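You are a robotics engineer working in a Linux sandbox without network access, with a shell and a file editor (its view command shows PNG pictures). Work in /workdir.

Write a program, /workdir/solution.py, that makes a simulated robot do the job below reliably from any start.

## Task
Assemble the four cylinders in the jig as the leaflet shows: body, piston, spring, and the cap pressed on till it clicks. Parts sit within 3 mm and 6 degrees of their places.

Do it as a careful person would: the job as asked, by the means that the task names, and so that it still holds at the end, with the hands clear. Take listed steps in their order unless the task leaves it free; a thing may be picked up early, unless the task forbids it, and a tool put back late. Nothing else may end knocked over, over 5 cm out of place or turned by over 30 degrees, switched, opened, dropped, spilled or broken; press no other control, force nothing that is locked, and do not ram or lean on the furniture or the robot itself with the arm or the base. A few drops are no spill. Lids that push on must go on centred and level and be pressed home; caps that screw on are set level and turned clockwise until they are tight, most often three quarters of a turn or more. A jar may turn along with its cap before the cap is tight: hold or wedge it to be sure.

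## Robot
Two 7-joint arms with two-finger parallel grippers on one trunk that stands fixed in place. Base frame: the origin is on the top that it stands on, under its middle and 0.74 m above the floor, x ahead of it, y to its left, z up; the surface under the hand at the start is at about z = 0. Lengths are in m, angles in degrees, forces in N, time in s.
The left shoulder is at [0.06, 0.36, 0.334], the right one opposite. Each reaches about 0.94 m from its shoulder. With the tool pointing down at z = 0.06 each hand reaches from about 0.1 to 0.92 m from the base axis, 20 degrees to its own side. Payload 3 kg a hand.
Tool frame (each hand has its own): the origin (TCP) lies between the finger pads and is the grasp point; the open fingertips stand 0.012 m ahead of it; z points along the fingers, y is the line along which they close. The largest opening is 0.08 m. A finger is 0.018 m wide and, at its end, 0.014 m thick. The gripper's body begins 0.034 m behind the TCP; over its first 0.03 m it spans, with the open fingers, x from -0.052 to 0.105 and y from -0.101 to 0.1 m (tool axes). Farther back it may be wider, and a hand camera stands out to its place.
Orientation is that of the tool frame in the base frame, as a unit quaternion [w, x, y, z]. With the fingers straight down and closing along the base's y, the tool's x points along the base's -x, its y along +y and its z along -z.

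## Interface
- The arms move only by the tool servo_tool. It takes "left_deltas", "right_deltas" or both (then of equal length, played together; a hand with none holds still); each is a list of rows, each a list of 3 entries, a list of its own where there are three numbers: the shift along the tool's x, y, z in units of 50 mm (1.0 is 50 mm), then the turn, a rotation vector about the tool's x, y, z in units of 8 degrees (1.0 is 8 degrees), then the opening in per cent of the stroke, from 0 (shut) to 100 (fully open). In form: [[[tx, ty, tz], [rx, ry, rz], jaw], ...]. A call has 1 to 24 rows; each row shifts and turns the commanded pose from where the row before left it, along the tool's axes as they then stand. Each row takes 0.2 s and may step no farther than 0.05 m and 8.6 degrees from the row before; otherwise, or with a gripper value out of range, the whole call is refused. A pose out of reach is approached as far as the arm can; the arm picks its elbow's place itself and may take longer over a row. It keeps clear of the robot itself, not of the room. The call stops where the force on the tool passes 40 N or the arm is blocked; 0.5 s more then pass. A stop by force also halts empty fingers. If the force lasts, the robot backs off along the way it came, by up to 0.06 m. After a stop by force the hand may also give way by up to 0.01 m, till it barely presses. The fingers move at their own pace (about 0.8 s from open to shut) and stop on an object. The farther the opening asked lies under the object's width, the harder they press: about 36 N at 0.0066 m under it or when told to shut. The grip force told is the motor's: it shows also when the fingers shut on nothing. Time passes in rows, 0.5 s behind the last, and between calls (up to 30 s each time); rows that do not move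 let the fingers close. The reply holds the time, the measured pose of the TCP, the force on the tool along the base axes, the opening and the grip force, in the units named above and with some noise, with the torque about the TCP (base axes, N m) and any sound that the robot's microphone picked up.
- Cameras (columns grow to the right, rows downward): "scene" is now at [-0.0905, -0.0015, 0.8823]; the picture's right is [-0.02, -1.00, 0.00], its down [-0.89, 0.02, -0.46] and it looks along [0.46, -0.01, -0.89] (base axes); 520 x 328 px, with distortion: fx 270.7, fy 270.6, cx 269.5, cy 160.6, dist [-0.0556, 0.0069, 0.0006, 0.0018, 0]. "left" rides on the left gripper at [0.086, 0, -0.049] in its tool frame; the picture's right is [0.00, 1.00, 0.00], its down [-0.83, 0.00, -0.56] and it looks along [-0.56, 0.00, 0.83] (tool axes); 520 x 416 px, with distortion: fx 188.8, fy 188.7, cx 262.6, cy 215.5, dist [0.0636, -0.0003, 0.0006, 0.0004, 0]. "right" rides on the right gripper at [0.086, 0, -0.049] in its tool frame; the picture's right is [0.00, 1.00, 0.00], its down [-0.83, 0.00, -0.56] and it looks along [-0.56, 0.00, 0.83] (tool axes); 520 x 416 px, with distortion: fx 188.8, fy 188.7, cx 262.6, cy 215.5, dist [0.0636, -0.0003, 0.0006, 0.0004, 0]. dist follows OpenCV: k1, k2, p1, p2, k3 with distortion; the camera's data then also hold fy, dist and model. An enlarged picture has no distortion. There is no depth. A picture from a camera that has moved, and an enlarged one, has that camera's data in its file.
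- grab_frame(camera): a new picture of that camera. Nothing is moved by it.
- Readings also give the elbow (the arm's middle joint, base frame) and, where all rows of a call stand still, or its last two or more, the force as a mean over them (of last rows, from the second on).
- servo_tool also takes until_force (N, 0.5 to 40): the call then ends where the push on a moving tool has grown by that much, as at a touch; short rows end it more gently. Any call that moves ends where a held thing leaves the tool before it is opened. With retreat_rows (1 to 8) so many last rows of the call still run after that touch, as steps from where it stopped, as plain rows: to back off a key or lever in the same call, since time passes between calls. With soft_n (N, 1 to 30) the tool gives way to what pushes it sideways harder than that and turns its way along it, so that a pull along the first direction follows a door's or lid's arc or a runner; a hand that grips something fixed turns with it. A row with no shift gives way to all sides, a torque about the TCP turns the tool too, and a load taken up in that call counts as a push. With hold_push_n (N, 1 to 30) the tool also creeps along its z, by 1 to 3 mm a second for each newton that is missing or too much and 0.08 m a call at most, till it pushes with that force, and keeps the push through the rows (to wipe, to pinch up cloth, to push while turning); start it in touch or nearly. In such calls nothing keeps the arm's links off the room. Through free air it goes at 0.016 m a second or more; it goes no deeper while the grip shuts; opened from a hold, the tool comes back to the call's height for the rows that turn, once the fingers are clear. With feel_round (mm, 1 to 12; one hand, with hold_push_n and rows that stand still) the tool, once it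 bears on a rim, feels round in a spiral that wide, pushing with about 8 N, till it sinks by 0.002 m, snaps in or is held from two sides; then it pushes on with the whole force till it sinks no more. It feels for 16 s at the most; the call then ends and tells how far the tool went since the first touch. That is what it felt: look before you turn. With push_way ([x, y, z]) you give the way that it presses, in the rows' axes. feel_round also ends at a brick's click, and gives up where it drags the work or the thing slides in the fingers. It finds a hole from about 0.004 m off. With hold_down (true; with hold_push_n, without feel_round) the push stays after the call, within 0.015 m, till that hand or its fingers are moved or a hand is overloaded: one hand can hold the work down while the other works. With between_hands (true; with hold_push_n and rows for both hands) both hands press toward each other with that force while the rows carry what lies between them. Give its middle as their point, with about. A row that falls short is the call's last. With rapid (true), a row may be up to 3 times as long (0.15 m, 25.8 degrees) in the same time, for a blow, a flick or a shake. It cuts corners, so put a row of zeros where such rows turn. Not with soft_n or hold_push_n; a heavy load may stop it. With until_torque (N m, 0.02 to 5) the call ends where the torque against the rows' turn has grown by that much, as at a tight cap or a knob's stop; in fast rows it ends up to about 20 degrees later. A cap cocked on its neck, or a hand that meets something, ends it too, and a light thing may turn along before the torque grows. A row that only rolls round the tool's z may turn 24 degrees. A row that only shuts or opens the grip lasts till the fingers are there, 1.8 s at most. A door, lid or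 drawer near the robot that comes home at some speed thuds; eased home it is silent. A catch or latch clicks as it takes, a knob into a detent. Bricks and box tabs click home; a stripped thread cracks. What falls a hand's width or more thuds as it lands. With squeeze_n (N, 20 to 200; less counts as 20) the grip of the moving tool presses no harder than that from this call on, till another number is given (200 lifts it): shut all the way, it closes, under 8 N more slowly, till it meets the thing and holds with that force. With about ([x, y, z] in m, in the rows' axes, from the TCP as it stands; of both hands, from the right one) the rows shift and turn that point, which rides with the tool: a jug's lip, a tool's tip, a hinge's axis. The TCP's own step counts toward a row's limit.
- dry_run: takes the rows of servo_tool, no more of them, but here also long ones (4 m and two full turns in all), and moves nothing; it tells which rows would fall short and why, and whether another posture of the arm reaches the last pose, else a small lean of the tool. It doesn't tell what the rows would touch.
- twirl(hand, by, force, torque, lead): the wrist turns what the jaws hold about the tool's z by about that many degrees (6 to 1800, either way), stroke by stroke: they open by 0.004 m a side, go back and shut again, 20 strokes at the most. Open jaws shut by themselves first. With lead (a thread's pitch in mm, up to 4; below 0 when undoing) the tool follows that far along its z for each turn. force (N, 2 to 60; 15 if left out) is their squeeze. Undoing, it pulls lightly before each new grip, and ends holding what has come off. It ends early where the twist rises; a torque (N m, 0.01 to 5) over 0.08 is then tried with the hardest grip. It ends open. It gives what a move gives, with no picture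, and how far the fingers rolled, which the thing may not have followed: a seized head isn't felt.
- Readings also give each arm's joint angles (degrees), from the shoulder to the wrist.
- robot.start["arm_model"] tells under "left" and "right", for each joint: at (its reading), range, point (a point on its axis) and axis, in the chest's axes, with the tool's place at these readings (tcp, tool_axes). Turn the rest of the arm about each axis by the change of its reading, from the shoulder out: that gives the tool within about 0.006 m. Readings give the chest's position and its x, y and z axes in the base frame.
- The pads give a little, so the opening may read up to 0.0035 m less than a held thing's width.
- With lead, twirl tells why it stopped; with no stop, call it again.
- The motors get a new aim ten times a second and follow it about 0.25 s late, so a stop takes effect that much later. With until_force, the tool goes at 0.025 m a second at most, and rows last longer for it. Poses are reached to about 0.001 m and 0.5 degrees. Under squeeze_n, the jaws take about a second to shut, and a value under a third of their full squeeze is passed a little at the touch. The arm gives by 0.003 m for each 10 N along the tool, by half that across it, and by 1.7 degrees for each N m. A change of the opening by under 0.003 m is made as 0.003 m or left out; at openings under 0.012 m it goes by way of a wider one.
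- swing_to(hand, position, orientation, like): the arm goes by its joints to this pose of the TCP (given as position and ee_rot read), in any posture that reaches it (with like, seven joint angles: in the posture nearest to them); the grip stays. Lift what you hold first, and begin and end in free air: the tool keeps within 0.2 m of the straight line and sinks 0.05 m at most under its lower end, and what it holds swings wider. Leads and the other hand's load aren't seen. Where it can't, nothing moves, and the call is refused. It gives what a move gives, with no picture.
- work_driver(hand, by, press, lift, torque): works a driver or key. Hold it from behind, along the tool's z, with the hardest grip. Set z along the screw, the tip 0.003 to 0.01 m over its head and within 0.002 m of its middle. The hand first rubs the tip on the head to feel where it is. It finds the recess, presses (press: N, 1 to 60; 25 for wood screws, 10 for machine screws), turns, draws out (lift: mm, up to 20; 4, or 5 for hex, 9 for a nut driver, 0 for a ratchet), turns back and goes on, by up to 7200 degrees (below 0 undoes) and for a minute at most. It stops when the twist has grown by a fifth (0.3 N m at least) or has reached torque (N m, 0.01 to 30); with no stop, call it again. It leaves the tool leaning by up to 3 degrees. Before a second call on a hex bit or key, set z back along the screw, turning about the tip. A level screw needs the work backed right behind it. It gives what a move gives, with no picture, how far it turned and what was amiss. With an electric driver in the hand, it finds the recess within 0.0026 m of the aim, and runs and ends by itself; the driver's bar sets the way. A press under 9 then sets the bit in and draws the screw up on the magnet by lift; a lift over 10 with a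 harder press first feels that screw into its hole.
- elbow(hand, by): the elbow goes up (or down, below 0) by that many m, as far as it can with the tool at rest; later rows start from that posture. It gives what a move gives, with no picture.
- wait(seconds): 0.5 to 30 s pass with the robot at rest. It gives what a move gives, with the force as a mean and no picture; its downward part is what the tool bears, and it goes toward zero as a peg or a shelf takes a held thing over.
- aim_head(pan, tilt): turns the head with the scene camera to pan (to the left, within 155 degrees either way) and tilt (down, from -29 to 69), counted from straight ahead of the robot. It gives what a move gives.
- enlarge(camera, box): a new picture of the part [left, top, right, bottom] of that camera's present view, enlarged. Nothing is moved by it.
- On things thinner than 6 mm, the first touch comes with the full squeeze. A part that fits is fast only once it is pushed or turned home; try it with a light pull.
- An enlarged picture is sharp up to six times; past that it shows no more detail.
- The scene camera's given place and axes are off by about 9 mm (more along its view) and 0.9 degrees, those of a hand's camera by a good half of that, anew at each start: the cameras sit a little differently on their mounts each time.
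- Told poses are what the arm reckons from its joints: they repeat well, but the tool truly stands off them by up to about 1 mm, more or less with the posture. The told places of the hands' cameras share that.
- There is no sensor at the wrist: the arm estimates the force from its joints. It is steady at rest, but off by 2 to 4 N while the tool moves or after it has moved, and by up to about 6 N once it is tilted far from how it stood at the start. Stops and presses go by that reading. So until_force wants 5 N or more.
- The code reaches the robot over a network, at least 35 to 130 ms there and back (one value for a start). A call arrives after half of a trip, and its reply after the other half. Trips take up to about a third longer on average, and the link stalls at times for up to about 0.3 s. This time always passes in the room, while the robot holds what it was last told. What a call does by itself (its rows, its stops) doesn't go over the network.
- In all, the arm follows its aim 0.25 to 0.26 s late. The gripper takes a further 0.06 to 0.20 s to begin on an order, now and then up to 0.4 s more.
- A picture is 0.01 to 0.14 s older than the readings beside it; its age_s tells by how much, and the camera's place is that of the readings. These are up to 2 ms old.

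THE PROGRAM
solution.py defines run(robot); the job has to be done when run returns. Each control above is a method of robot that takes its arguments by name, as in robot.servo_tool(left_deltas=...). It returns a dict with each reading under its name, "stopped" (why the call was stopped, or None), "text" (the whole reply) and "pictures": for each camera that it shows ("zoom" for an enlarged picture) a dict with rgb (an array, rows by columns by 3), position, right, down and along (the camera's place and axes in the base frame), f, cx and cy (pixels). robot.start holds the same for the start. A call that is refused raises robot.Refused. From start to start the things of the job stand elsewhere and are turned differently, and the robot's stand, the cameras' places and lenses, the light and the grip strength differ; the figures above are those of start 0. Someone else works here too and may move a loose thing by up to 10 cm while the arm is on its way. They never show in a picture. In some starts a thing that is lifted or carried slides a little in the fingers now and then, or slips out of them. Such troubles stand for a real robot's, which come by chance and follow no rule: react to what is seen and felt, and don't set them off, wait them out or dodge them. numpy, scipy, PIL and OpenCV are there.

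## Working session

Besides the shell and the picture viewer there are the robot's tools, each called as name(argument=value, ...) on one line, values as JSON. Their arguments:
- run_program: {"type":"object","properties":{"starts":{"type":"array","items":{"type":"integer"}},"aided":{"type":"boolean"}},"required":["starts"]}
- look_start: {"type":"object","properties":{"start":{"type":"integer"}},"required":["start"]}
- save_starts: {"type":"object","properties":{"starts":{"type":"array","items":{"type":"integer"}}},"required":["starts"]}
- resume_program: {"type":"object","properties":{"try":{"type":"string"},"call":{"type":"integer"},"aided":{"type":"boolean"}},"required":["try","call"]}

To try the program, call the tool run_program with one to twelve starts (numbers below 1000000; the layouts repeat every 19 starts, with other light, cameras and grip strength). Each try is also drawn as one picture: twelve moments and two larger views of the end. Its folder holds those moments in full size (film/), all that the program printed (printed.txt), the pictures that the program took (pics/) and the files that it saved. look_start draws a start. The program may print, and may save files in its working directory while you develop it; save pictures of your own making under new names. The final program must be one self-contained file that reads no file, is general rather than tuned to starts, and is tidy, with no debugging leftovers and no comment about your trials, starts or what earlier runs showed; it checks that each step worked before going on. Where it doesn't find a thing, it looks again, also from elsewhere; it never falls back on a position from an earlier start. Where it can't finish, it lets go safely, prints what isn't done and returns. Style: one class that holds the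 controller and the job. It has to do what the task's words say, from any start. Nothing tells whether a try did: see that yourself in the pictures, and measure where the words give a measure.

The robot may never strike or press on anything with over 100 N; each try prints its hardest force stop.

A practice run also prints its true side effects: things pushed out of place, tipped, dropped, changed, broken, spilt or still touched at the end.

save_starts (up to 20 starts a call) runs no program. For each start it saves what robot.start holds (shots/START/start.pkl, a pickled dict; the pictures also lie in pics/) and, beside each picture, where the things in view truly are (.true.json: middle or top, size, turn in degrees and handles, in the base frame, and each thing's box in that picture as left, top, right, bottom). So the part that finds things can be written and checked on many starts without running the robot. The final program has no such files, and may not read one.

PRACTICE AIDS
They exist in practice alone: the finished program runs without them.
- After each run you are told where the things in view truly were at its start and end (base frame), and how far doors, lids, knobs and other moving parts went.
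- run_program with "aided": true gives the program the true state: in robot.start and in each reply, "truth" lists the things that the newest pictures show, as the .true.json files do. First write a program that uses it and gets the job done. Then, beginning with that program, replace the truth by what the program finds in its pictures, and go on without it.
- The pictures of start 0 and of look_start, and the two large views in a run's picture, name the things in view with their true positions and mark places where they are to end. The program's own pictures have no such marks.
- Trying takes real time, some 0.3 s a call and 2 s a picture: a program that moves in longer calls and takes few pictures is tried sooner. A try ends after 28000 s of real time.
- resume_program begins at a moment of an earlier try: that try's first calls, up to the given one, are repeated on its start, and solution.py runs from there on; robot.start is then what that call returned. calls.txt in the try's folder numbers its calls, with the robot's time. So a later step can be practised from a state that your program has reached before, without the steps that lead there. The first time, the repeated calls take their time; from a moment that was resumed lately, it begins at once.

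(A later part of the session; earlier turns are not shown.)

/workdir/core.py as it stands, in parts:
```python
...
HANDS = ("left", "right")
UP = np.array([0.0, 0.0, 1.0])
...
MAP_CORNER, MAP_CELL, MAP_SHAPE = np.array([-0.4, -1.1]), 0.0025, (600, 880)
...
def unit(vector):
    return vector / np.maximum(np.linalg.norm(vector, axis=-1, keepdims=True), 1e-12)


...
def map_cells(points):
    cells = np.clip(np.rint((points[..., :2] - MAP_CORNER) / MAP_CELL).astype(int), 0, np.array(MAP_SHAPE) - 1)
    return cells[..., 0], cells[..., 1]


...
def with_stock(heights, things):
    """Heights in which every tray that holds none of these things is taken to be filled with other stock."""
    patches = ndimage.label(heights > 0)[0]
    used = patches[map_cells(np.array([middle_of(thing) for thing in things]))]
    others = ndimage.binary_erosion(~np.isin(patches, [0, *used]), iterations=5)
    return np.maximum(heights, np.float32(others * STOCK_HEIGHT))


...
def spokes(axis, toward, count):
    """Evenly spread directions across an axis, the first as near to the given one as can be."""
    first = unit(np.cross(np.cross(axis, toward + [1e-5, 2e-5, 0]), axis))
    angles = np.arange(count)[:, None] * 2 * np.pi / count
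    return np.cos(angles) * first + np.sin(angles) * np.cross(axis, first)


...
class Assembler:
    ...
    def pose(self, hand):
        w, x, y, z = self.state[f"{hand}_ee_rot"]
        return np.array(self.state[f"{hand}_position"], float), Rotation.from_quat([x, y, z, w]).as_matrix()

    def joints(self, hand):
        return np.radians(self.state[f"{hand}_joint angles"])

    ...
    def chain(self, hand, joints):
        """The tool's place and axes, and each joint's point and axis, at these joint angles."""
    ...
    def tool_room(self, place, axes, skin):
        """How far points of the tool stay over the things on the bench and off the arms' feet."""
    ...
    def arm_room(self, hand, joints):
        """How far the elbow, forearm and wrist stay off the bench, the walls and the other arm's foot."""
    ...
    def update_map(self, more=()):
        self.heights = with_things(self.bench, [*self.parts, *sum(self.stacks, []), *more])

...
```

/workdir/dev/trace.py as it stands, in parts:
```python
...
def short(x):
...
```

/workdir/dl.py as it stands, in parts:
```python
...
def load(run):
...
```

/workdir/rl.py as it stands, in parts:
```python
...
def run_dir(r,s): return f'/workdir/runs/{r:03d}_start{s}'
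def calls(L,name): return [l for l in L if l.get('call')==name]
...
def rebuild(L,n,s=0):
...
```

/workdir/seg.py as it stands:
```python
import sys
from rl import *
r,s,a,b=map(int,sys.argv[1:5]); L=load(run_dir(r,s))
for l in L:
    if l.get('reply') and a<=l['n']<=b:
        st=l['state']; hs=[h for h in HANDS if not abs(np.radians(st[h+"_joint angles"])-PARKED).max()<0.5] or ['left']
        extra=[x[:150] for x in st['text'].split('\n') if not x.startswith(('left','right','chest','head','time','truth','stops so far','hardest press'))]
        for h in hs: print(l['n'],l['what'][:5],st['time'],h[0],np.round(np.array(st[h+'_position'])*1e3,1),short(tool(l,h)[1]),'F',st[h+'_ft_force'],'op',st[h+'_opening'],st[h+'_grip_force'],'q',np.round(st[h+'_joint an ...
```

```bash
cd /workdir; grep -h -i "leant" runs/02[0-4]_start*/trace.txt | cut -c1-260; cat > t67.py <<'E'
import sys
from rl import *
r,s,n=map(int,sys.argv[1:4]); h=sys.argv[4]; L=load(run_dir(r,s)); a=rebuild(L,n,s)
a.bench=with_stock(a.bench,calls(L,'survey')[0]['parts']+a.seats); a.update_map()
place,axes=a.pose(h); q=a.joints(h)
H=np.clip(a.heights/0.25,0,1)**0.5; im=cv2.applyColorMap(np.uint8(H*255),cv2.COLORMAP_JET)
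im=cv2.resize(im,None,fx=3,fy=3,interpolation=cv2.INTER_NEAREST)
P=place+a.hand_skin@axes.T
px=lambda p:tuple(((p[:2]-MAP_CORNER)/MAP_CELL*3).astype(int)[::-1].tolist())
for p in P[P[:,2]<0.08]: cv2.circle(im,px(p),1,(255,255,255),-1)
pts=a.chain(h,q)[2]; print(np.round(pts*1e3), a.arm_room(h,q), a.tool_room(place,axes,a.hand_skin))
for p,p2 in zip(pts,np.vstack([pts[1:],place])): cv2.line(im,px(p),px(p2),(255,0,255),2); cv2.circle(im,px(p),6,(255,0,255),-1)
c=px(place)[::-1]
cv2.imwrite('v/a.png',im[max(c[0]-550,0):c[0]+250,max(c[1]-700,0):c[1]+400][::-1,::-1])
E
python3 t67.py 24 6 326 right; python3 seg.py 24 6 323 330 | cut -c1-330; ls runs/024_start6/film
```

```text
  #260 servo_tool t=417.8 left p=[0.6912, 0.1979, 0.3572] F=[0.3, 0.5, 0.8] op=0.0218/0.0 q=[ 7. 19.  7. 89.  1. 74. 23.] stop=stopped in row 17 (left hand): the arm was blocked (hand on something  ['the left wrist leant on something, up to 40 N', 'hardest pre
  #276 servo_tool t=435.8 left p=[0.6631, 0.0525, 0.2869] F=[1.7, -1.1, 0.3] op=0.0795/0.0 q=[17. 30. 12. 82. -2. 75. 31.] stop=stopped in row 4 (left hand): the arm was blocked (hand on something o ['the left wrist leant on something, up to 271 N', 'hardest p
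  #277 servo_tool t=437.9 left p=[0.6626, 0.0429, 0.2888] F=[2.6, -1.7, 1.2] op=0.0795/0.1 q=[18. 31. 12. 81. -2. 76. 29.] stop=stopped in row 1 (left hand): the arm was blocked (hand on something o ['the left wrist leant on something, up to 71 N', 'hardest pr
  #278 servo_tool t=439.7 left p=[0.6624, 0.0409, 0.2896] F=[2.5, 0.8, -0.1] op=0.0795/0.1 q=[18. 31. 12. 80. -2. 76. 29.] stop=stopped in row 1 (left hand): the arm was blocked (hand on something o ['the left wrist leant on something, up to 57 N', 'hardest pr
  #279 servo_tool t=441.8 left p=[0.648, 0.0391, 0.2869] F=[1.0, -0.3, 0.6] op=0.0795/0.0 q=[18. 31. 12. 81. -1. 79. 29.] stop=stopped in row 2 (left hand): the arm was blocked (hand on something o ['the left wrist leant on something, up to 80 N', 'hardest pre
  #280 servo_tool t=443.8 left p=[0.6377, 0.0381, 0.2853] F=[3.5, 0.2, -0.5] op=0.0795/0.1 q=[17. 31. 13. 81.  0. 81. 29.] stop=stopped in row 2 (left hand): the arm was blocked (hand on something o ['the left wrist leant on something, up to 92 N', 'hardest pr
  #281 servo_tool t=445.1 left p=[0.6418, 0.0375, 0.2839] F=[1.8, 0.5, 0.1] op=0.0795/0.0 q=[17. 33. 13. 77.  1. 84. 28.] stop=stopped in row 2 (left hand): the arm was blocked (hand on something o ['the left wrist leant on something, up to 152 N', 'hardest pr
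  #282 servo_tool t=445.9 left p=[0.6417, 0.0378, 0.284] F=[2.1, 0.5, 0.3] op=0.0795/0.1 q=[17. 33. 13. 77.  1. 84. 28.] stop=stopped in row 2 (left hand): the arm was blocked (hand on something o ['the left wrist leant on something, up to 26 N', 'hardest pres
  #283 servo_tool t=446.6 left p=[0.6414, 0.0383, 0.2841] F=[2.4, 0.4, 0.0] op=0.0795/0.0 q=[17. 33. 13. 77.  1. 84. 28.] stop=stopped in row 2 (left hand): the arm was blocked (hand on something o ['the left wrist leant on something, up to 31 N', 'hardest pre
  #284 servo_tool t=447.4 left p=[0.6414, 0.0385, 0.2842] F=[2.1, 0.3, -0.3] op=0.0795/0.1 q=[17. 33. 13. 77.  1. 84. 28.] stop=stopped in row 2 (left hand): the arm was blocked (hand on something o ['the left wrist leant on something, up to 30 N', 'hardest pr
  #285 servo_tool t=448.2 left p=[0.6407, 0.0383, 0.2845] F=[2.4, 0.3, -0.3] op=0.0795/0.1 q=[17. 33. 13. 77.  1. 84. 28.] stop=stopped in row 2 (left hand): the arm was blocked (hand on something o ['the left wrist leant on something, up to 34 N', 'hardest pr
  #286 servo_tool t=449.0 left p=[0.6404, 0.0381, 0.2847] F=[2.3, 0.6, -0.3] op=0.0795/0.1 q=[17. 33. 13. 77.  1. 84. 28.] stop=stopped in row 2 (left hand): the arm was blocked (hand on something o ['the left wrist leant on something, up to 24 N', 'hardest pr
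  #287 servo_tool t=449.8 left p=[0.6398, 0.038, 0.2849] F=[2.1, 0.9, -0.7] op=0.0795/0.0 q=[17. 33. 13. 77.  1. 85. 28.] stop=stopped in row 2 (left hand): the arm was blocked (hand on something o ['the left wrist leant on something, up to 28 N', 'hardest pre
  #288 servo_tool t=450.6 left p=[0.6394, 0.038, 0.2851] F=[2.2, 0.5, -0.5] op=0.0795/0.1 q=[17. 33. 13. 77.  1. 85. 28.] stop=stopped in row 2 (left hand): the arm was blocked (hand on something o ['the left wrist leant on something, up to 28 N', 'hardest pre
  #289 servo_tool t=451.4 left p=[0.6388, 0.0379, 0.2852] F=[2.5, 0.5, -0.5] op=0.0795/0.1 q=[17. 33. 13. 77.  1. 85. 28.] stop=stopped in row 2 (left hand): the arm was blocked (hand on something o ['the left wrist leant on something, up to 27 N', 'hardest pr
  #290 servo_tool t=452.2 left p=[0.6383, 0.0379, 0.2855] F=[2.5, 0.7, -0.2] op=0.0795/0.0 q=[17. 33. 13. 77.  1. 85. 28.] stop=stopped in row 2 (left hand): the arm was blocked (hand on something o ['the left wrist leant on something, up to 27 N', 'hardest pr
  #291 servo_tool t=453.1 left p=[0.638, 0.0373, 0.286] F=[2.2, 1.1, -0.3] op=0.0795/0.0 q=[17. 33. 13. 77.  1. 85. 29.] stop=stopped in row 2 (left hand): the arm was blocked (hand on something o ['the left wrist leant on something, up to 38 N', 'hardest pres
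  #292 servo_tool t=453.9 left p=[0.6385, 0.0365, 0.2857] F=[2.3, 1.1, 0.4] op=0.0795/0.0 q=[17. 33. 13. 77.  2. 85. 30.] stop=stopped in row 2 (left hand): the arm was blocked (hand on something o ['the left wrist leant on something, up to 43 N', 'hardest pre
  #293 servo_tool t=454.8 left p=[0.6384, 0.0364, 0.2858] F=[2.2, 1.3, 0.4] op=0.0795/0.1 q=[17. 33. 13. 77.  2. 85. 30.] stop=stopped in row 2 (left hand): the arm was blocked (hand on something o ['the left wrist leant on something, up to 36 N', 'hardest pre
  #294 servo_tool t=455.6 left p=[0.6389, 0.0363, 0.2855] F=[1.8, 1.3, 0.4] op=0.0795/0.0 q=[17. 33. 13. 77.  2. 85. 30.] stop=stopped in row 2 (left hand): the arm was blocked (hand on something o ['the left wrist leant on something, up to 39 N', 'hardest pre
  #295 servo_tool t=456.4 left p=[0.6387, 0.0363, 0.2856] F=[1.8, 1.0, 0.3] op=0.0795/0.1 q=[17. 33. 13. 77.  2. 85. 30.] stop=stopped in row 2 (left hand): the arm was blocked (hand on something o ['the left wrist leant on something, up to 38 N', 'hardest pre
  #296 servo_tool t=457.2 left p=[0.639, 0.0366, 0.2855] F=[1.8, 0.3, 0.1] op=0.0795/0.0 q=[17. 33. 13. 77.  2. 85. 30.] stop=stopped in row 2 (left hand): the arm was blocked (hand on something o ['the left wrist leant on something, up to 39 N', 'hardest pres
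  #297 servo_tool t=458.0 left p=[0.6389, 0.0359, 0.2856] F=[1.7, 0.6, 0.2] op=0.0795/0.0 q=[17. 33. 13. 77.  2. 85. 30.] stop=stopped in row 2 (left hand): the arm was blocked (hand on something o ['the left wrist leant on something, up to 40 N', 'hardest pre
  #298 servo_tool t=458.8 left p=[0.639, 0.0349, 0.2854] F=[1.5, 0.7, 0.0] op=0.0795/0.1 q=[18. 33. 13. 77.  2. 84. 31.] stop=stopped in row 2 (left hand): the arm was blocked (hand on something o ['the left wrist leant on something, up to 44 N', 'hardest pres
  #299 servo_tool t=459.6 left p=[0.6388, 0.0349, 0.2854] F=[1.5, 0.4, -0.1] op=0.0795/0.1 q=[18. 33. 13. 77.  2. 84. 31.] stop=stopped in row 2 (left hand): the arm was blocked (hand on something o ['the left wrist leant on something, up to 42 N', 'hardest pr
  #300 servo_tool t=460.4 left p=[0.6388, 0.0349, 0.2855] F=[1.5, 0.5, -0.2] op=0.0795/0.1 q=[18. 33. 13. 77.  2. 85. 31.] stop=stopped in row 2 (left hand): the arm was blocked (hand on something o ['the left wrist leant on something, up to 28 N', 'hardest pr
  #301 servo_tool t=461.3 left p=[0.6389, 0.0349, 0.2854] F=[1.3, 0.7, -0.1] op=0.0795/0.1 q=[18. 33. 13. 77.  2. 84. 32.] stop=stopped in row 2 (left hand): the arm was blocked (hand on something o ['the left wrist leant on something, up to 38 N', 'hardest pr
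  #302 servo_tool t=462.1 left p=[0.6386, 0.0345, 0.2856] F=[1.2, 1.0, -0.3] op=0.0795/0.0 q=[18. 33. 13. 77.  2. 85. 32.] stop=stopped in row 2 (left hand): the arm was blocked (hand on something o ['the left wrist leant on something, up to 37 N', 'hardest pr
  #303 servo_tool t=462.9 left p=[0.6385, 0.0345, 0.2856] F=[1.2, 0.6, -0.1] op=0.0795/0.0 q=[18. 33. 13. 77.  2. 85. 32.] stop=stopped in row 2 (left hand): the arm was blocked (hand on something o ['the left wrist leant on something, up to 38 N', 'hardest pr
  #304 servo_tool t=463.6 left p=[0.6381, 0.0348, 0.2858] F=[1.1, 0.5, -0.3] op=0.0795/0.1 q=[18. 33. 13. 77.  2. 85. 32.] stop=stopped in row 1 (left hand): the arm was blocked (hand on something o ['the left wrist leant on something, up to 31 N', 'hardest pr
  #305 servo_tool t=464.4 left p=[0.6378, 0.0349, 0.286] F=[1.3, 0.2, -0.2] op=0.0795/0.0 q=[18. 33. 13. 77.  2. 85. 32.] stop=stopped in row 2 (left hand): the arm was blocked (hand on something o ['the left wrist leant on something, up to 33 N', 'hardest pre
  #306 servo_tool t=465.6 left p=[0.6378, 0.0349, 0.2859] F=[1.3, 0.0, -0.3] op=0.0795/0.1 q=[18. 33. 13. 77.  2. 85. 32.] stop=None ['the left wrist leant on something, up to 8 N', 'hardest press of base, trunk or arm so far: 256 N']
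  #307 servo_tool t=466.6 left p=[0.6381, 0.0346, 0.2858] F=[1.0, 0.0, 0.0] op=0.0795/0.1 q=[18. 33. 13. 77.  2. 84. 32.] stop=stopped in row 2 (left hand): the arm was blocked (hand on something o ['the left wrist leant on something, up to 32 N', 'hardest pre
  #308 servo_tool t=467.5 left p=[0.638, 0.0331, 0.286] F=[1.0, -0.1, 0.1] op=0.0795/0.0 q=[18. 33. 12. 77.  3. 84. 34.] stop=stopped in row 2 (left hand): the arm was blocked (hand on something o ['the left wrist leant on something, up to 44 N', 'hardest pres
  #309 servo_tool t=468.3 left p=[0.6384, 0.0347, 0.2851] F=[0.4, -0.5, 0.4] op=0.0795/0.0 q=[18. 33. 12. 78.  3. 84. 34.] stop=stopped in row 2 (left hand): the arm was blocked (hand on something o ['the left wrist leant on something, up to 68 N', 'hardest pr
  #310 servo_tool t=469.2 left p=[0.6407, 0.0391, 0.2848] F=[0.0, -1.0, 0.6] op=0.0795/0.1 q=[18. 33. 12. 78.  2. 84. 32.] stop=stopped in row 2 (left hand): the arm was blocked (hand on something o ['the left wrist leant on something, up to 45 N', 'hardest pr
  #311 servo_tool t=470.2 left p=[0.6424, 0.0413, 0.284] F=[0.2, -0.8, 0.3] op=0.0795/0.2 q=[17. 33. 12. 78.  1. 84. 31.] stop=stopped in row 2 (left hand): the arm was blocked (hand on something o ['the left wrist leant on something, up to 48 N', 'hardest pre
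  #312 servo_tool t=471.1 left p=[0.645, 0.0458, 0.2828] F=[-0.3, -1.7, 0.2] op=0.0795/0.2 q=[17. 32. 12. 78.  1. 83. 30.] stop=stopped in row 2 (left hand): the arm was blocked; the commanded pose  ['the left wrist leant on something, up to 21 N', 'hardest pr
  #313 servo_tool t=471.9 left p=[0.6442, 0.0443, 0.283] F=[-0.1, -0.9, -0.3] op=0.0795/0.0 q=[17. 32. 12. 78.  1. 83. 31.] stop=stopped in row 2 (left hand): the arm was blocked (hand on something o ['the left wrist leant on something, up to 41 N', 'hardest p
  #314 servo_tool t=472.8 left p=[0.6435, 0.0438, 0.2835] F=[0.4, -0.1, -0.3] op=0.0795/0.0 q=[17. 32. 12. 78.  1. 83. 31.] stop=stopped in row 2 (left hand): the arm was blocked (hand on something o ['the left wrist leant on something, up to 34 N', 'hardest p
  #315 servo_tool t=473.6 left p=[0.6435, 0.0429, 0.2838] F=[0.6, 0.1, 0.0] op=0.0795/0.0 q=[17. 32. 12. 78.  1. 83. 32.] stop=stopped in row 2 (left hand): the arm was blocked (hand on something o ['the left wrist leant on something, up to 40 N', 'hardest pre
  #316 servo_tool t=474.5 left p=[0.6431, 0.0431, 0.2839] F=[0.6, -0.8, 0.4] op=0.0795/0.2 q=[17. 32. 12. 78.  1. 83. 32.] stop=stopped in row 2 (left hand): the arm was blocked (hand on something o ['the left wrist leant on something, up to 33 N', 'hardest pr
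  #317 servo_tool t=475.3 left p=[0.642, 0.0428, 0.2844] F=[1.1, -1.0, 0.5] op=0.0795/0.1 q=[18. 32. 12. 78.  2. 84. 33.] stop=stopped in row 2 (left hand): the arm was blocked (hand on something o ['the left wrist leant on something, up to 44 N', 'hardest pre
  #318 servo_tool t=476.2 left p=[0.6435, 0.0445, 0.2843] F=[0.2, -0.7, 0.6] op=0.0795/0.1 q=[18. 32. 12. 78.  2. 83. 34.] stop=stopped in row 2 (left hand): the arm was blocked (hand on something o ['the left wrist leant on something, up to 29 N', 'hardest pr
  #319 servo_tool t=477.1 left p=[0.6426, 0.045, 0.2846] F=[0.8, -0.6, 0.4] op=0.0795/0.0 q=[17. 32. 12. 78.  2. 83. 33.] stop=stopped in row 2 (left hand): the arm was blocked (hand on something o ['the left wrist leant on something, up to 30 N', 'hardest pre
  #320 servo_tool t=477.9 left p=[0.6421, 0.0455, 0.2849] F=[1.4, -0.7, 0.6] op=0.0795/0.0 q=[17. 32. 12. 78.  2. 84. 33.] stop=stopped in row 2 (left hand): the arm was blocked (hand on something o ['the left wrist leant on something, up to 31 N', 'hardest pr
  #321 servo_tool t=478.7 left p=[0.6418, 0.0459, 0.285] F=[1.6, -1.4, 0.9] op=0.0795/0.1 q=[17. 32. 12. 78.  2. 84. 32.] stop=stopped in row 2 (left hand): the arm was blocked (hand on something o ['the left wrist leant on something, up to 34 N', 'hardest pre
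  #322 servo_tool t=479.6 left p=[0.6427, 0.0508, 0.2847] F=[1.2, -1.0, 0.4] op=0.0795/0.1 q=[17. 32. 12. 79.  2. 83. 31.] stop=stopped in row 2 (left hand): the arm was blocked; the commanded pose  ['the left wrist leant on something, up to 20 N', 'hardest pr
  #323 servo_tool t=480.8 left p=[0.6688, 0.1398, 0.2902] F=[0.4, -1.2, 0.6] op=0.0795/0.0 q=[11. 24. 10. 90. -1. 73. 20.] stop=None ['the left wrist leant on something, up to 10 N', 'hardest press of base, trunk or arm so far: 256 N']
  #329 servo_tool t=484.1 left p=[0.6747, -0.0424, 0.3274] F=[0.2, -1.4, 1.5] op=0.0795/0.0 q=[26. 44. 11. 53. -2. 89. 44.] stop=stopped in row 3 (left hand): the arm was blocked (hand on something o ['the left wrist leant on something, up to 35 N', 'hardest p
  #330 servo_tool t=485.1 left p=[0.6755, -0.039, 0.3247] F=[1.3, -1.0, 1.4] op=0.0795/0.0 q=[26. 43. 11. 56. -1. 87. 47.] stop=stopped in row 2 (left hand): the arm was blocked; the commanded pose  ['the left wrist leant on something, up to 31 N', 'hardest pr
  #331 servo_tool t=485.7 left p=[0.6755, -0.0393, 0.3246] F=[1.3, -0.9, 1.6] op=0.0795/0.1 q=[26. 43. 11. 56. -1. 87. 47.] stop=stopped in row 1 (left hand): the arm was blocked (hand on something o ['the left wrist leant on something, up to 40 N', 'hardest p
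  #332 servo_tool t=486.6 left p=[0.6719, -0.043, 0.3252] F=[0.9, -0.2, -0.5] op=0.0795/0.1 q=[25. 43. 11. 56. -0. 87. 49.] stop=stopped in row 2 (left hand): the arm was blocked (hand on something o ['the left wrist leant on something, up to 36 N', 'hardest p
  #333 servo_tool t=487.5 left p=[0.67, -0.0448, 0.3249] F=[1.8, -0.2, 0.0] op=0.0795/0.1 q=[25. 42. 11. 57.  1. 87. 50.] stop=stopped in row 2 (left hand): the arm was blocked (hand on something o ['the left wrist leant on something, up to 29 N', 'hardest pre
  #334 servo_tool t=488.4 left p=[0.6693, -0.0451, 0.3242] F=[2.1, -0.8, 0.1] op=0.0795/0.1 q=[25. 42. 11. 58.  1. 86. 51.] stop=stopped in row 2 (left hand): the arm was blocked; the commanded pose  ['the left wrist leant on something, up to 24 N', 'hardest p
  #335 servo_tool t=489.3 left p=[0.6707, -0.0371, 0.3249] F=[1.3, -1.8, 0.9] op=0.0795/0.1 q=[25. 41. 10. 60.  2. 86. 53.] stop=stopped in row 2 (left hand): the arm was blocked; the commanded pose  ['the left wrist leant on something, up to 35 N', 'hardest p
  #336 servo_tool t=490.2 left p=[0.672, -0.0316, 0.3252] F=[1.4, -1.3, 0.0] op=0.0795/0.0 q=[24. 40. 10. 61.  2. 85. 55.] stop=stopped in row 2 (left hand): the arm was blocked; the commanded pose  ['the left wrist leant on something, up to 20 N', 'hardest pr
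  #337 servo_tool t=491.1 left p=[0.6719, -0.0294, 0.3253] F=[1.7, -1.2, 0.3] op=0.0795/0.1 q=[24. 40. 10. 61.  2. 85. 56.] stop=stopped in row 2 (left hand): the arm was blocked; the commanded pose  ['the left wrist leant on something, up to 20 N', 'hardest p
< truncated lines 59-194 >
... left wrist leant on something, up to 43 N', 'hardest pre
  #619 servo_tool t=805.4 left p=[0.6617, 0.1507, 0.296] F=[1.1, -0.9, 0.6] op=0.0797/0.1 q=[16. 23.  2. 90.  6. 76. 30.] stop=stopped in row 2 (left hand): the arm was blocked (hand on something o ['the left wrist leant on something, up to 35 N', 'hardest pre
  #620 servo_tool t=806.2 left p=[0.6614, 0.1503, 0.2961] F=[1.5, -0.8, 0.7] op=0.0797/0.1 q=[16. 23.  2. 90.  6. 76. 31.] stop=stopped in row 2 (left hand): the arm was blocked (hand on something o ['the left wrist leant on something, up to 41 N', 'hardest pr
  #621 servo_tool t=807.0 left p=[0.6612, 0.1503, 0.2962] F=[1.4, -0.8, 0.6] op=0.0797/0.0 q=[16. 23.  2. 90.  6. 76. 31.] stop=stopped in row 2 (left hand): the arm was blocked (hand on something o ['the left wrist leant on something, up to 38 N', 'hardest pr
  #622 servo_tool t=807.9 left p=[0.661, 0.1503, 0.2962] F=[1.5, -0.8, 0.7] op=0.0797/0.1 q=[16. 23.  2. 90.  6. 76. 31.] stop=stopped in row 2 (left hand): the arm was blocked (hand on something o ['the left wrist leant on something, up to 34 N', 'hardest pre
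  #623 servo_tool t=808.6 left p=[0.661, 0.1505, 0.2963] F=[1.8, -0.9, 0.8] op=0.0797/0.0 q=[16. 23.  2. 90.  6. 76. 31.] stop=stopped in row 2 (left hand): the arm was blocked (hand on something o ['the left wrist leant on something, up to 30 N', 'hardest pre
  #624 servo_tool t=809.5 left p=[0.6608, 0.1505, 0.2964] F=[1.7, -1.1, 0.6] op=0.0797/0.0 q=[16. 23.  2. 90.  6. 76. 31.] stop=stopped in row 2 (left hand): the arm was blocked (hand on something o ['the left wrist leant on something, up to 34 N', 'hardest pr
  #625 servo_tool t=810.2 left p=[0.6603, 0.15, 0.2967] F=[2.2, -1.0, 1.0] op=0.0797/0.0 q=[16. 23.  2. 90.  6. 77. 31.] stop=stopped in row 2 (left hand): the arm was blocked (hand on something o ['the left wrist leant on something, up to 35 N', 'hardest pres
  #626 servo_tool t=811.0 left p=[0.66, 0.1494, 0.2966] F=[1.6, -0.9, 0.7] op=0.0797/0.1 q=[16. 23.  2. 90.  6. 77. 31.] stop=stopped in row 2 (left hand): the arm was blocked (hand on something o ['the left wrist leant on something, up to 32 N', 'hardest pres
  #627 servo_tool t=811.8 left p=[0.6596, 0.1486, 0.2969] F=[1.7, -0.8, 0.7] op=0.0797/0.1 q=[16. 23.  2. 90.  6. 77. 31.] stop=stopped in row 2 (left hand): the arm was blocked (hand on something o ['the left wrist leant on something, up to 33 N', 'hardest pr
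  #628 servo_tool t=812.6 left p=[0.6593, 0.1482, 0.297] F=[1.8, -0.8, 0.5] op=0.0797/0.0 q=[16. 23.  2. 90.  7. 77. 32.] stop=stopped in row 2 (left hand): the arm was blocked (hand on something o ['the left wrist leant on something, up to 27 N', 'hardest pre
  #629 servo_tool t=813.4 left p=[0.6592, 0.1481, 0.2971] F=[1.6, -0.9, 0.9] op=0.0797/0.0 q=[16. 23.  2. 90.  7. 77. 32.] stop=stopped in row 2 (left hand): the arm was blocked (hand on something o ['the left wrist leant on something, up to 28 N', 'hardest pr
  #630 servo_tool t=814.2 left p=[0.6589, 0.148, 0.2971] F=[1.7, -0.7, 0.8] op=0.0797/0.0 q=[16. 23.  2. 90.  7. 77. 32.] stop=stopped in row 2 (left hand): the arm was blocked (hand on something o ['the left wrist leant on something, up to 37 N', 'hardest pre
  #631 servo_tool t=815.0 left p=[0.6587, 0.1479, 0.2971] F=[1.6, -0.8, 0.7] op=0.0797/0.1 q=[16. 23.  2. 90.  7. 77. 32.] stop=stopped in row 2 (left hand): the arm was blocked (hand on something o ['the left wrist leant on something, up to 30 N', 'hardest pr
  #632 servo_tool t=815.8 left p=[0.6584, 0.1476, 0.2973] F=[1.9, -0.9, 0.9] op=0.0797/0.0 q=[16. 23.  2. 90.  7. 77. 32.] stop=stopped in row 2 (left hand): the arm was blocked (hand on something o ['the left wrist leant on something, up to 29 N', 'hardest pr
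  #633 servo_tool t=816.6 left p=[0.6582, 0.1472, 0.2976] F=[1.7, -0.7, 0.6] op=0.0797/0.0 q=[16. 23.  2. 90.  7. 77. 32.] stop=stopped in row 2 (left hand): the arm was blocked (hand on something o ['the left wrist leant on something, up to 29 N', 'hardest pr
  #634 servo_tool t=817.5 left p=[0.6582, 0.1472, 0.2976] F=[2.0, -0.8, 0.4] op=0.0797/0.0 q=[16. 23.  2. 90.  7. 77. 32.] stop=stopped in row 2 (left hand): the arm was blocked (hand on something o ['the left wrist leant on something, up to 26 N', 'hardest pr
  #635 servo_tool t=818.3 left p=[0.6581, 0.1471, 0.2976] F=[1.7, -0.6, 0.4] op=0.0797/0.1 q=[16. 23.  2. 90.  7. 77. 32.] stop=stopped in row 2 (left hand): the arm was blocked (hand on something o ['the left wrist leant on something, up to 27 N', 'hardest pr
  #636 servo_tool t=819.1 left p=[0.658, 0.147, 0.2977] F=[1.7, -0.4, 0.4] op=0.0797/0.1 q=[16. 23.  2. 90.  7. 77. 32.] stop=stopped in row 2 (left hand): the arm was blocked (hand on something o ['the left wrist leant on something, up to 43 N', 'hardest pres
  #637 servo_tool t=819.9 left p=[0.6579, 0.1471, 0.2977] F=[1.5, -0.8, 0.5] op=0.0797/0.1 q=[16. 23.  2. 90.  7. 77. 32.] stop=stopped in row 2 (left hand): the arm was blocked (hand on something o ['the left wrist leant on something, up to 26 N', 'hardest pr
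  #638 servo_tool t=820.7 left p=[0.6579, 0.1471, 0.2977] F=[1.5, -0.9, 0.4] op=0.0797/0.0 q=[16. 23.  2. 90.  7. 77. 32.] stop=stopped in row 2 (left hand): the arm was blocked (hand on something o ['the left wrist leant on something, up to 23 N', 'hardest pr
  #639 servo_tool t=821.5 left p=[0.6577, 0.147, 0.2978] F=[1.6, -1.0, 0.3] op=0.0797/0.1 q=[16. 23.  2. 90.  7. 77. 32.] stop=stopped in row 2 (left hand): the arm was blocked (hand on something o ['the left wrist leant on something, up to 39 N', 'hardest pre
  #640 servo_tool t=822.3 left p=[0.6576, 0.1471, 0.2976] F=[1.6, -0.7, 0.4] op=0.0797/0.0 q=[16. 23.  2. 90.  7. 77. 32.] stop=stopped in row 2 (left hand): the arm was blocked (hand on something o ['the left wrist leant on something, up to 42 N', 'hardest pr
  #641 servo_tool t=823.1 left p=[0.6575, 0.1471, 0.2977] F=[1.4, -0.8, 0.4] op=0.0797/0.1 q=[16. 23.  2. 90.  7. 77. 32.] stop=stopped in row 2 (left hand): the arm was blocked (hand on something o ['the left wrist leant on something, up to 42 N', 'hardest pr
  #642 servo_tool t=823.9 left p=[0.6574, 0.147, 0.2977] F=[1.5, -1.0, 0.4] op=0.0797/0.1 q=[16. 23.  2. 90.  7. 77. 32.] stop=stopped in row 2 (left hand): the arm was blocked (hand on something o ['the left wrist leant on something, up to 40 N', 'hardest pre
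  #643 servo_tool t=824.8 left p=[0.6569, 0.1471, 0.2981] F=[1.7, -0.6, -0.2] op=0.0797/0.0 q=[16. 23.  2. 90.  7. 77. 32.] stop=stopped in row 2 (left hand): the arm was blocked; the commanded pose  ['the left wrist leant on something, up to 30 N', 'hardest p
  #644 servo_tool t=825.6 left p=[0.6564, 0.1471, 0.2985] F=[1.4, -0.9, -0.1] op=0.0797/0.2 q=[16. 23.  2. 90.  7. 78. 32.] stop=stopped in row 2 (left hand): the arm was blocked; the commanded pose  ['the left wrist leant on something, up to 30 N', 'hardest p
  #645 servo_tool t=826.4 left p=[0.6557, 0.1471, 0.2991] F=[1.1, 0.1, 0.2] op=0.0797/0.1 q=[16. 23.  2. 90.  7. 78. 32.] stop=stopped in row 2 (left hand): the arm was blocked (hand on something o ['the left wrist leant on something, up to 26 N', 'hardest pre
  #646 servo_tool t=827.2 left p=[0.6552, 0.1473, 0.2993] F=[1.1, -0.2, 0.3] op=0.0797/0.1 q=[16. 23.  2. 90.  7. 78. 31.] stop=stopped in row 2 (left hand): the arm was blocked (hand on something o ['the left wrist leant on something, up to 40 N', 'hardest pr
  #647 servo_tool t=828.0 left p=[0.6549, 0.1472, 0.2991] F=[1.0, -0.1, 0.2] op=0.0797/0.0 q=[16. 23.  2. 90.  7. 78. 31.] stop=stopped in row 2 (left hand): the arm was blocked (hand on something o ['the left wrist leant on something, up to 35 N', 'hardest pr
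  #648 servo_tool t=828.8 left p=[0.6547, 0.1473, 0.2992] F=[0.7, 0.0, 0.3] op=0.0797/0.1 q=[16. 23.  2. 90.  7. 78. 31.] stop=stopped in row 2 (left hand): the arm was blocked (hand on something o ['the left wrist leant on something, up to 26 N', 'hardest pre
  #649 servo_tool t=830.0 left p=[0.6547, 0.1473, 0.2992] F=[0.8, 0.0, 0.4] op=0.0797/0.0 q=[16. 23.  2. 90.  7. 78. 31.] stop=None ['the left wrist leant on something, up to 7 N', 'hardest press of base, trunk or arm so far: 256 N']
  #650 servo_tool t=833.2 left p=[0.309, -0.12, 0.239] F=[1.9, -1.3, -0.3] op=0.0797/0.0 q=[ 40.   8.  22. 124.   5.  53.  58.] stop=None ['the left wrist leant on something, up to 5 N', 'hardest press of base, trunk or arm so far: 256 N']
  #384 servo_tool t=583.3 right p=[0.6621, -0.3646, 0.2899] F=[-2.0, -0.7, 0.2] op=0.08/0.0 q=[  5.  16.  -6. 102.   1.  70.  -1.] stop=stopped in row 3 (right hand): the arm was blocked (hand on something  ['the right wrist leant on something, up to 128 N', '
  #385 servo_tool t=585.3 right p=[0.6622, -0.3638, 0.2905] F=[-2.8, -0.7, 1.3] op=0.08/0.0 q=[  5.  16.  -6. 102.   1.  70.  -1.] stop=stopped in row 1 (right hand): the arm was blocked (hand on something  ['the right wrist leant on something, up to 123 N', '
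  #386 servo_tool t=586.5 right p=[0.6747, -0.3633, 0.2914] F=[-2.6, -0.4, 1.4] op=0.08/0.0 q=[ 5. 18. -6. 99.  1. 71. -1.] stop=stopped in row 1 (right hand): the force on the tool passed its limit  ['the right wrist leant on something, up to 106 N', 'hardest
  #387 servo_tool t=587.2 right p=[0.6742, -0.3634, 0.2915] F=[-3.0, 0.3, 0.7] op=0.08/0.0 q=[ 5. 18. -6. 99.  1. 71. -1.] stop=stopped in row 2 (right hand): the arm was blocked (hand on something  ['the right wrist leant on something, up to 31 N', 'hardest p
  #388 servo_tool t=588.0 right p=[0.6736, -0.3632, 0.2912] F=[-3.2, -0.1, -0.1] op=0.08/0.0 q=[ 5. 18. -6. 99.  1. 71. -1.] stop=stopped in row 2 (right hand): the arm was blocked (hand on something  ['the right wrist leant on something, up to 26 N', 'hardest
  #389 servo_tool t=588.8 right p=[0.6735, -0.3632, 0.291] F=[-2.8, -0.2, 0.5] op=0.08/0.0 q=[ 5. 18. -6. 99.  1. 71. -1.] stop=stopped in row 2 (right hand): the arm was blocked (hand on something  ['the right wrist leant on something, up to 22 N', 'hardest p
  #390 servo_tool t=589.6 right p=[0.6733, -0.3631, 0.291] F=[-2.5, -0.8, 1.5] op=0.08/0.0 q=[ 5. 18. -6. 99.  1. 71. -1.] stop=stopped in row 2 (right hand): the arm was blocked (hand on something  ['the right wrist leant on something, up to 30 N', 'hardest p
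  #391 servo_tool t=590.5 right p=[0.6726, -0.3633, 0.2916] F=[-3.5, -1.3, 3.2] op=0.08/0.1 q=[ 5. 18. -6. 99.  1. 72. -1.] stop=stopped in row 2 (right hand): the arm was blocked (hand on something  ['the right wrist leant on something, up to 31 N', 'hardest 
  #392 servo_tool t=591.2 right p=[0.6723, -0.3631, 0.2917] F=[-2.2, -0.7, 2.5] op=0.08/0.2 q=[ 5. 18. -6. 99.  1. 72. -1.] stop=stopped in row 2 (right hand): the arm was blocked (hand on something  ['the right wrist leant on something, up to 30 N', 'hardest 
  #393 servo_tool t=592.1 right p=[0.6716, -0.363, 0.2923] F=[-1.9, 0.3, 2.7] op=0.08/0.1 q=[ 5. 18. -6. 99.  1. 72. -1.] stop=stopped in row 2 (right hand): the arm was blocked (hand on something  ['the right wrist leant on something, up to 44 N', 'hardest pr
  #394 servo_tool t=592.9 right p=[0.6703, -0.363, 0.2925] F=[-2.4, -0.7, 2.3] op=0.08/0.1 q=[ 5. 18. -6. 99.  1. 72. -1.] stop=stopped in row 2 (right hand): the arm was blocked (hand on something  ['the right wrist leant on something, up to 35 N', 'hardest p
  #395 servo_tool t=593.7 right p=[0.6695, -0.363, 0.2927] F=[-2.2, -1.4, 1.1] op=0.08/0.1 q=[ 5. 18. -6. 99.  1. 72. -1.] stop=stopped in row 2 (right hand): the arm was blocked (hand on something  ['the right wrist leant on something, up to 30 N', 'hardest p
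  #396 servo_tool t=594.6 right p=[0.6698, -0.3656, 0.292] F=[-1.4, -1.0, 1.3] op=0.08/0.1 q=[ 5. 18. -6. 99.  2. 72.  1.] stop=stopped in row 2 (right hand): the arm was blocked; the commanded pose ['the right wrist leant on something, up to 18 N', 'hardest p
  #397 servo_tool t=595.5 right p=[0.6698, -0.3687, 0.2919] F=[-2.9, 0.1, 1.0] op=0.08/0.1 q=[ 5. 18. -6. 99.  2. 72.  3.] stop=stopped in row 2 (right hand): the arm was blocked; the commanded pose ['the right wrist leant on something, up to 17 N', 'hardest p
  #398 servo_tool t=596.5 right p=[0.6698, -0.3715, 0.2916] F=[-3.1, 0.6, 0.4] op=0.08/0.1 q=[ 5. 18. -7. 99.  3. 72.  8.] stop=stopped in row 3 (right hand): the arm was blocked (hand on something  ['the right wrist leant on something, up to 38 N', 'hardest p
  #400 servo_tool t=599.1 right p=[0.6692, -0.3711, 0.291] F=[-2.8, -0.5, 0.1] op=0.0268/0.1 q=[ 5. 18. -7. 99.  3. 73.  8.] stop=stopped in row 1 (right hand): the arm was blocked (hand on something  ['the right wrist leant on something, up to 45 N', 'hardest
  #166 servo_tool t=223.6 right p=[0.4217, 0.3453, 0.1166] F=[-1.5, 0.1, -0.6] op=0.0532/0.0 q=[ 41.  78.  55.  41. -47.  78.  88.] stop=None ['the right wrist leant on something, up to 7 N']
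  #326 servo_tool t=499.9 right p=[0.5009, 0.1738, 0.0338] F=[0.4, -0.7, -0.5] op=0.0281/0.2 q=[  71.   53.  -22.  112.   -3.  -24. -153.] stop=None ['the right forearm leant on something, up to 22 N']
  #327 servo_tool t=501.2 right p=[0.5033, 0.1758, 0.0343] F=[-0.2, -0.1, -0.3] op=0.0281/0.0 q=[  71.   54.  -22.  112.   -3.  -24. -153.] stop=stopped in row 4 (right hand): the arm was blocked (forearm on somethi ['the right forearm leant on something, up t
  #328 servo_tool t=502.0 right p=[0.5032, 0.1752, 0.034] F=[0.0, 0.4, -0.4] op=0.0281/0.1 q=[  71.   53.  -22.  112.   -3.  -24. -153.] stop=None ['the right forearm leant on something, up to 8 N']
[[  60. -360.  334.]
 [  60. -360.  334.]
 [ 144. -122.  524.]
 [ 188.  -88.  463.]
 [ 375.   16.  133.]
 [ 375.   16.  133.]
 [ 449.  130.  108.]] 0.01115174923893772 -0.0005370920666651277
324 servo 496.5 r [460.5 128.7 106.3] R(yaw -135 tilt 8) F [-1.7, -0.8, 1.1] op 0.0281 0.0 q [  48   30    2  115   -5   27 -170]
325 servo 498.2 r [498.9 172.2  50.2] R(yaw -140 tilt 42) F [-0.8, -0.3, -0.5] op 0.0281 0.1 q [  70   50  -21  114   -4  -22 -154]
326 servo 499.9 r [500.9 173.8  33.8] R(yaw -140 tilt 43) F [0.4, -0.7, -0.5] op 0.0281 0.2 q [  71   53  -22  112   -3  -24 -153] the right forearm leant on something, up to 22 N
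327 servo 501.2 r [503.3 175.8  34.3] R(yaw -140 tilt 43) F [-0.2, -0.1, -0.3] op 0.0281 0.0 q [  71   54  -22  112   -3  -24 -153] the right forearm leant on something, up to 46 N stopped in row 4 (right hand): the arm was blocked (forearm on something outside); the commanded pose is now the measured one
328 servo 502.0 r [503.2 175.2  34. ] R(yaw -140 tilt 43) F [0.0, 0.4, -0.4] op 0.0281 0.1 q [  71   53  -22  112   -3  -24 -153] the right forearm leant on something, up to 8 N
329 servo 503.6 r [490.6 164.2  67. ] R(yaw -140 tilt 42) F [-0.7, -1.8, -0.8] op 0.0281 0.1 q [  72   47  -23  118   -5  -22 -153]
330 servo 505.7 r [490.2 165.1  67.1] R(yaw -140 tilt 42) F [-0.4, -0.7, -1.1] op 0.0799 0.2 q [  72   47  -23  118   -5  -22 -153]
00_0s.png
01_30s.png
02_57s.png
03_97s.png
04_162s.png
05_207s.png
06_295s.png
07_370s.png
08_512s.png
09_711s.png
10_789s.png
11_892s.png
```

View /workdir/v/a.png

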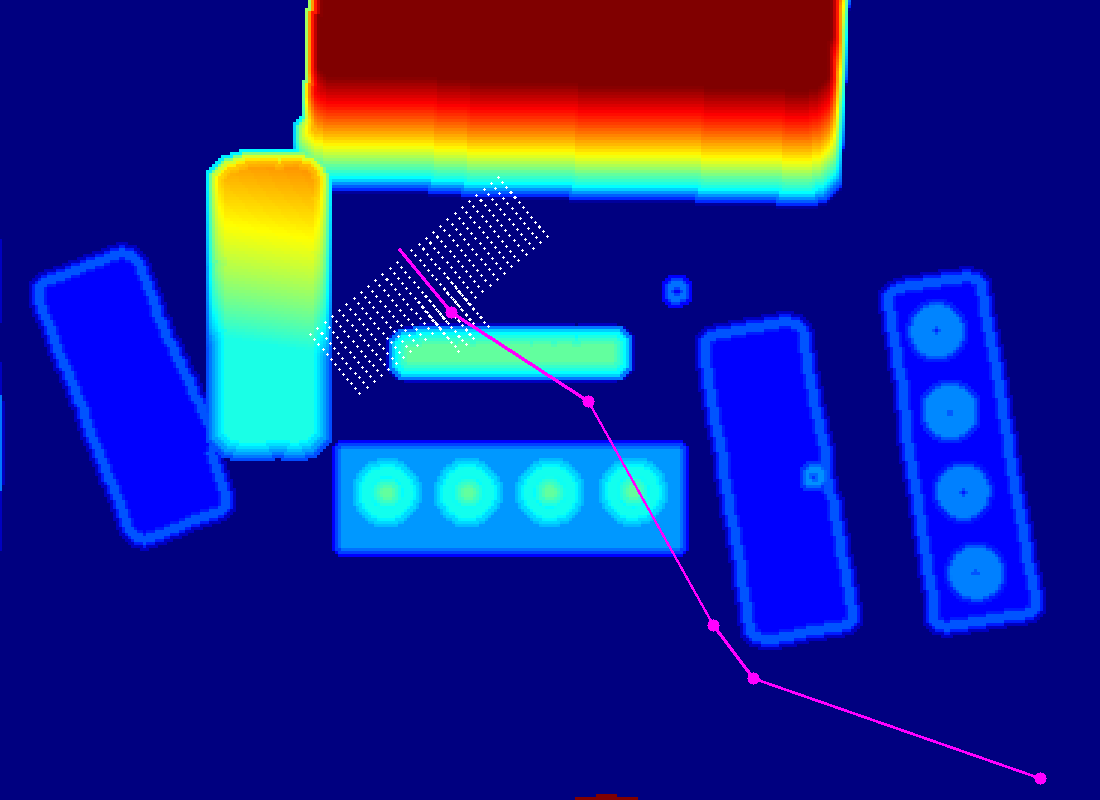

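```bash
cd /workdir; python3 - <<'E'
from rl import *
L=load(run_dir(24,6)); a=rebuild(L,327,6)
tcp,R,pts,spins=a.chain('right',a.joints('right'))
print(np.round(spins[3:],2)); print([short(s.place) for s in a.seats])
fore=unit(pts[4]-pts[3])
for sign in (1,-1):
    disc=np.vstack([pts[4]+sign*y*spins[5]+r*spokes(spins[5],UP,72) for y,r in ((0.05,0.052),(0.08,0.05),(0.1,0.048),(0.115,0.042),(0.129,0.03))])
    room=disc[:,2]-a.heights[map_cells(disc)]; print(sign,room.min(),disc[room.argmin()],disc[disc[:,2].argmin()])
for h in HANDS: print(h,np.round(a.chain(h,np.zeros(7))[3],2).tolist(),np.degrees(a.arm[h].range).round().tolist())
E
```

```text
[[-0.8   0.52 -0.3 ]
 [ 0.4   0.09 -0.91]
 [-0.83  0.47 -0.31]
 [ 0.52  0.44 -0.73]]
['[297.2, 183.0, 14.0]', '[297.3, 115.1, 14.0]', '[297.9, 47.1, 14.0]', '[298.3, -22.2, 14.0]']
1 0.0028979041712842643 [0.3013 0.0465 0.0574] [0.3078 0.0571 0.0558]
-1 0.09289095348668089 [ 0.4329 -0.0137  0.0989] [ 0.4329 -0.0137  0.0989]
left [[0.0, 0.0, -1.0], [0.0, 1.0, 0.0], [0.0, -0.0, -1.0], [0.0, 1.0, 0.0], [0.0, 0.0, -1.0], [0.0, 1.0, 0.0], [0.0, 0.0, -1.0]] [[-164.0, 164.0], [-99.0, 99.0], [-164.0, 164.0], [6.0, 174.0], [-164.0, 164.0], [-33.0, 179.0], [-209.0, 119.0]]
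right [[0.0, 0.0, 1.0], [0.0, 1.0, 0.0], [-0.0, -0.0, 1.0], [0.0, 1.0, -0.0], [0.0, 0.0, 1.0], [0.0, 1.0, -0.0], [0.0, 0.0, 1.0]] [[-164.0, 164.0], [-99.0, 99.0], [-164.0, 164.0], [6.0, 174.0], [-164.0, 164.0], [-33.0, 179.0], [-209.0, 119.0]]
```

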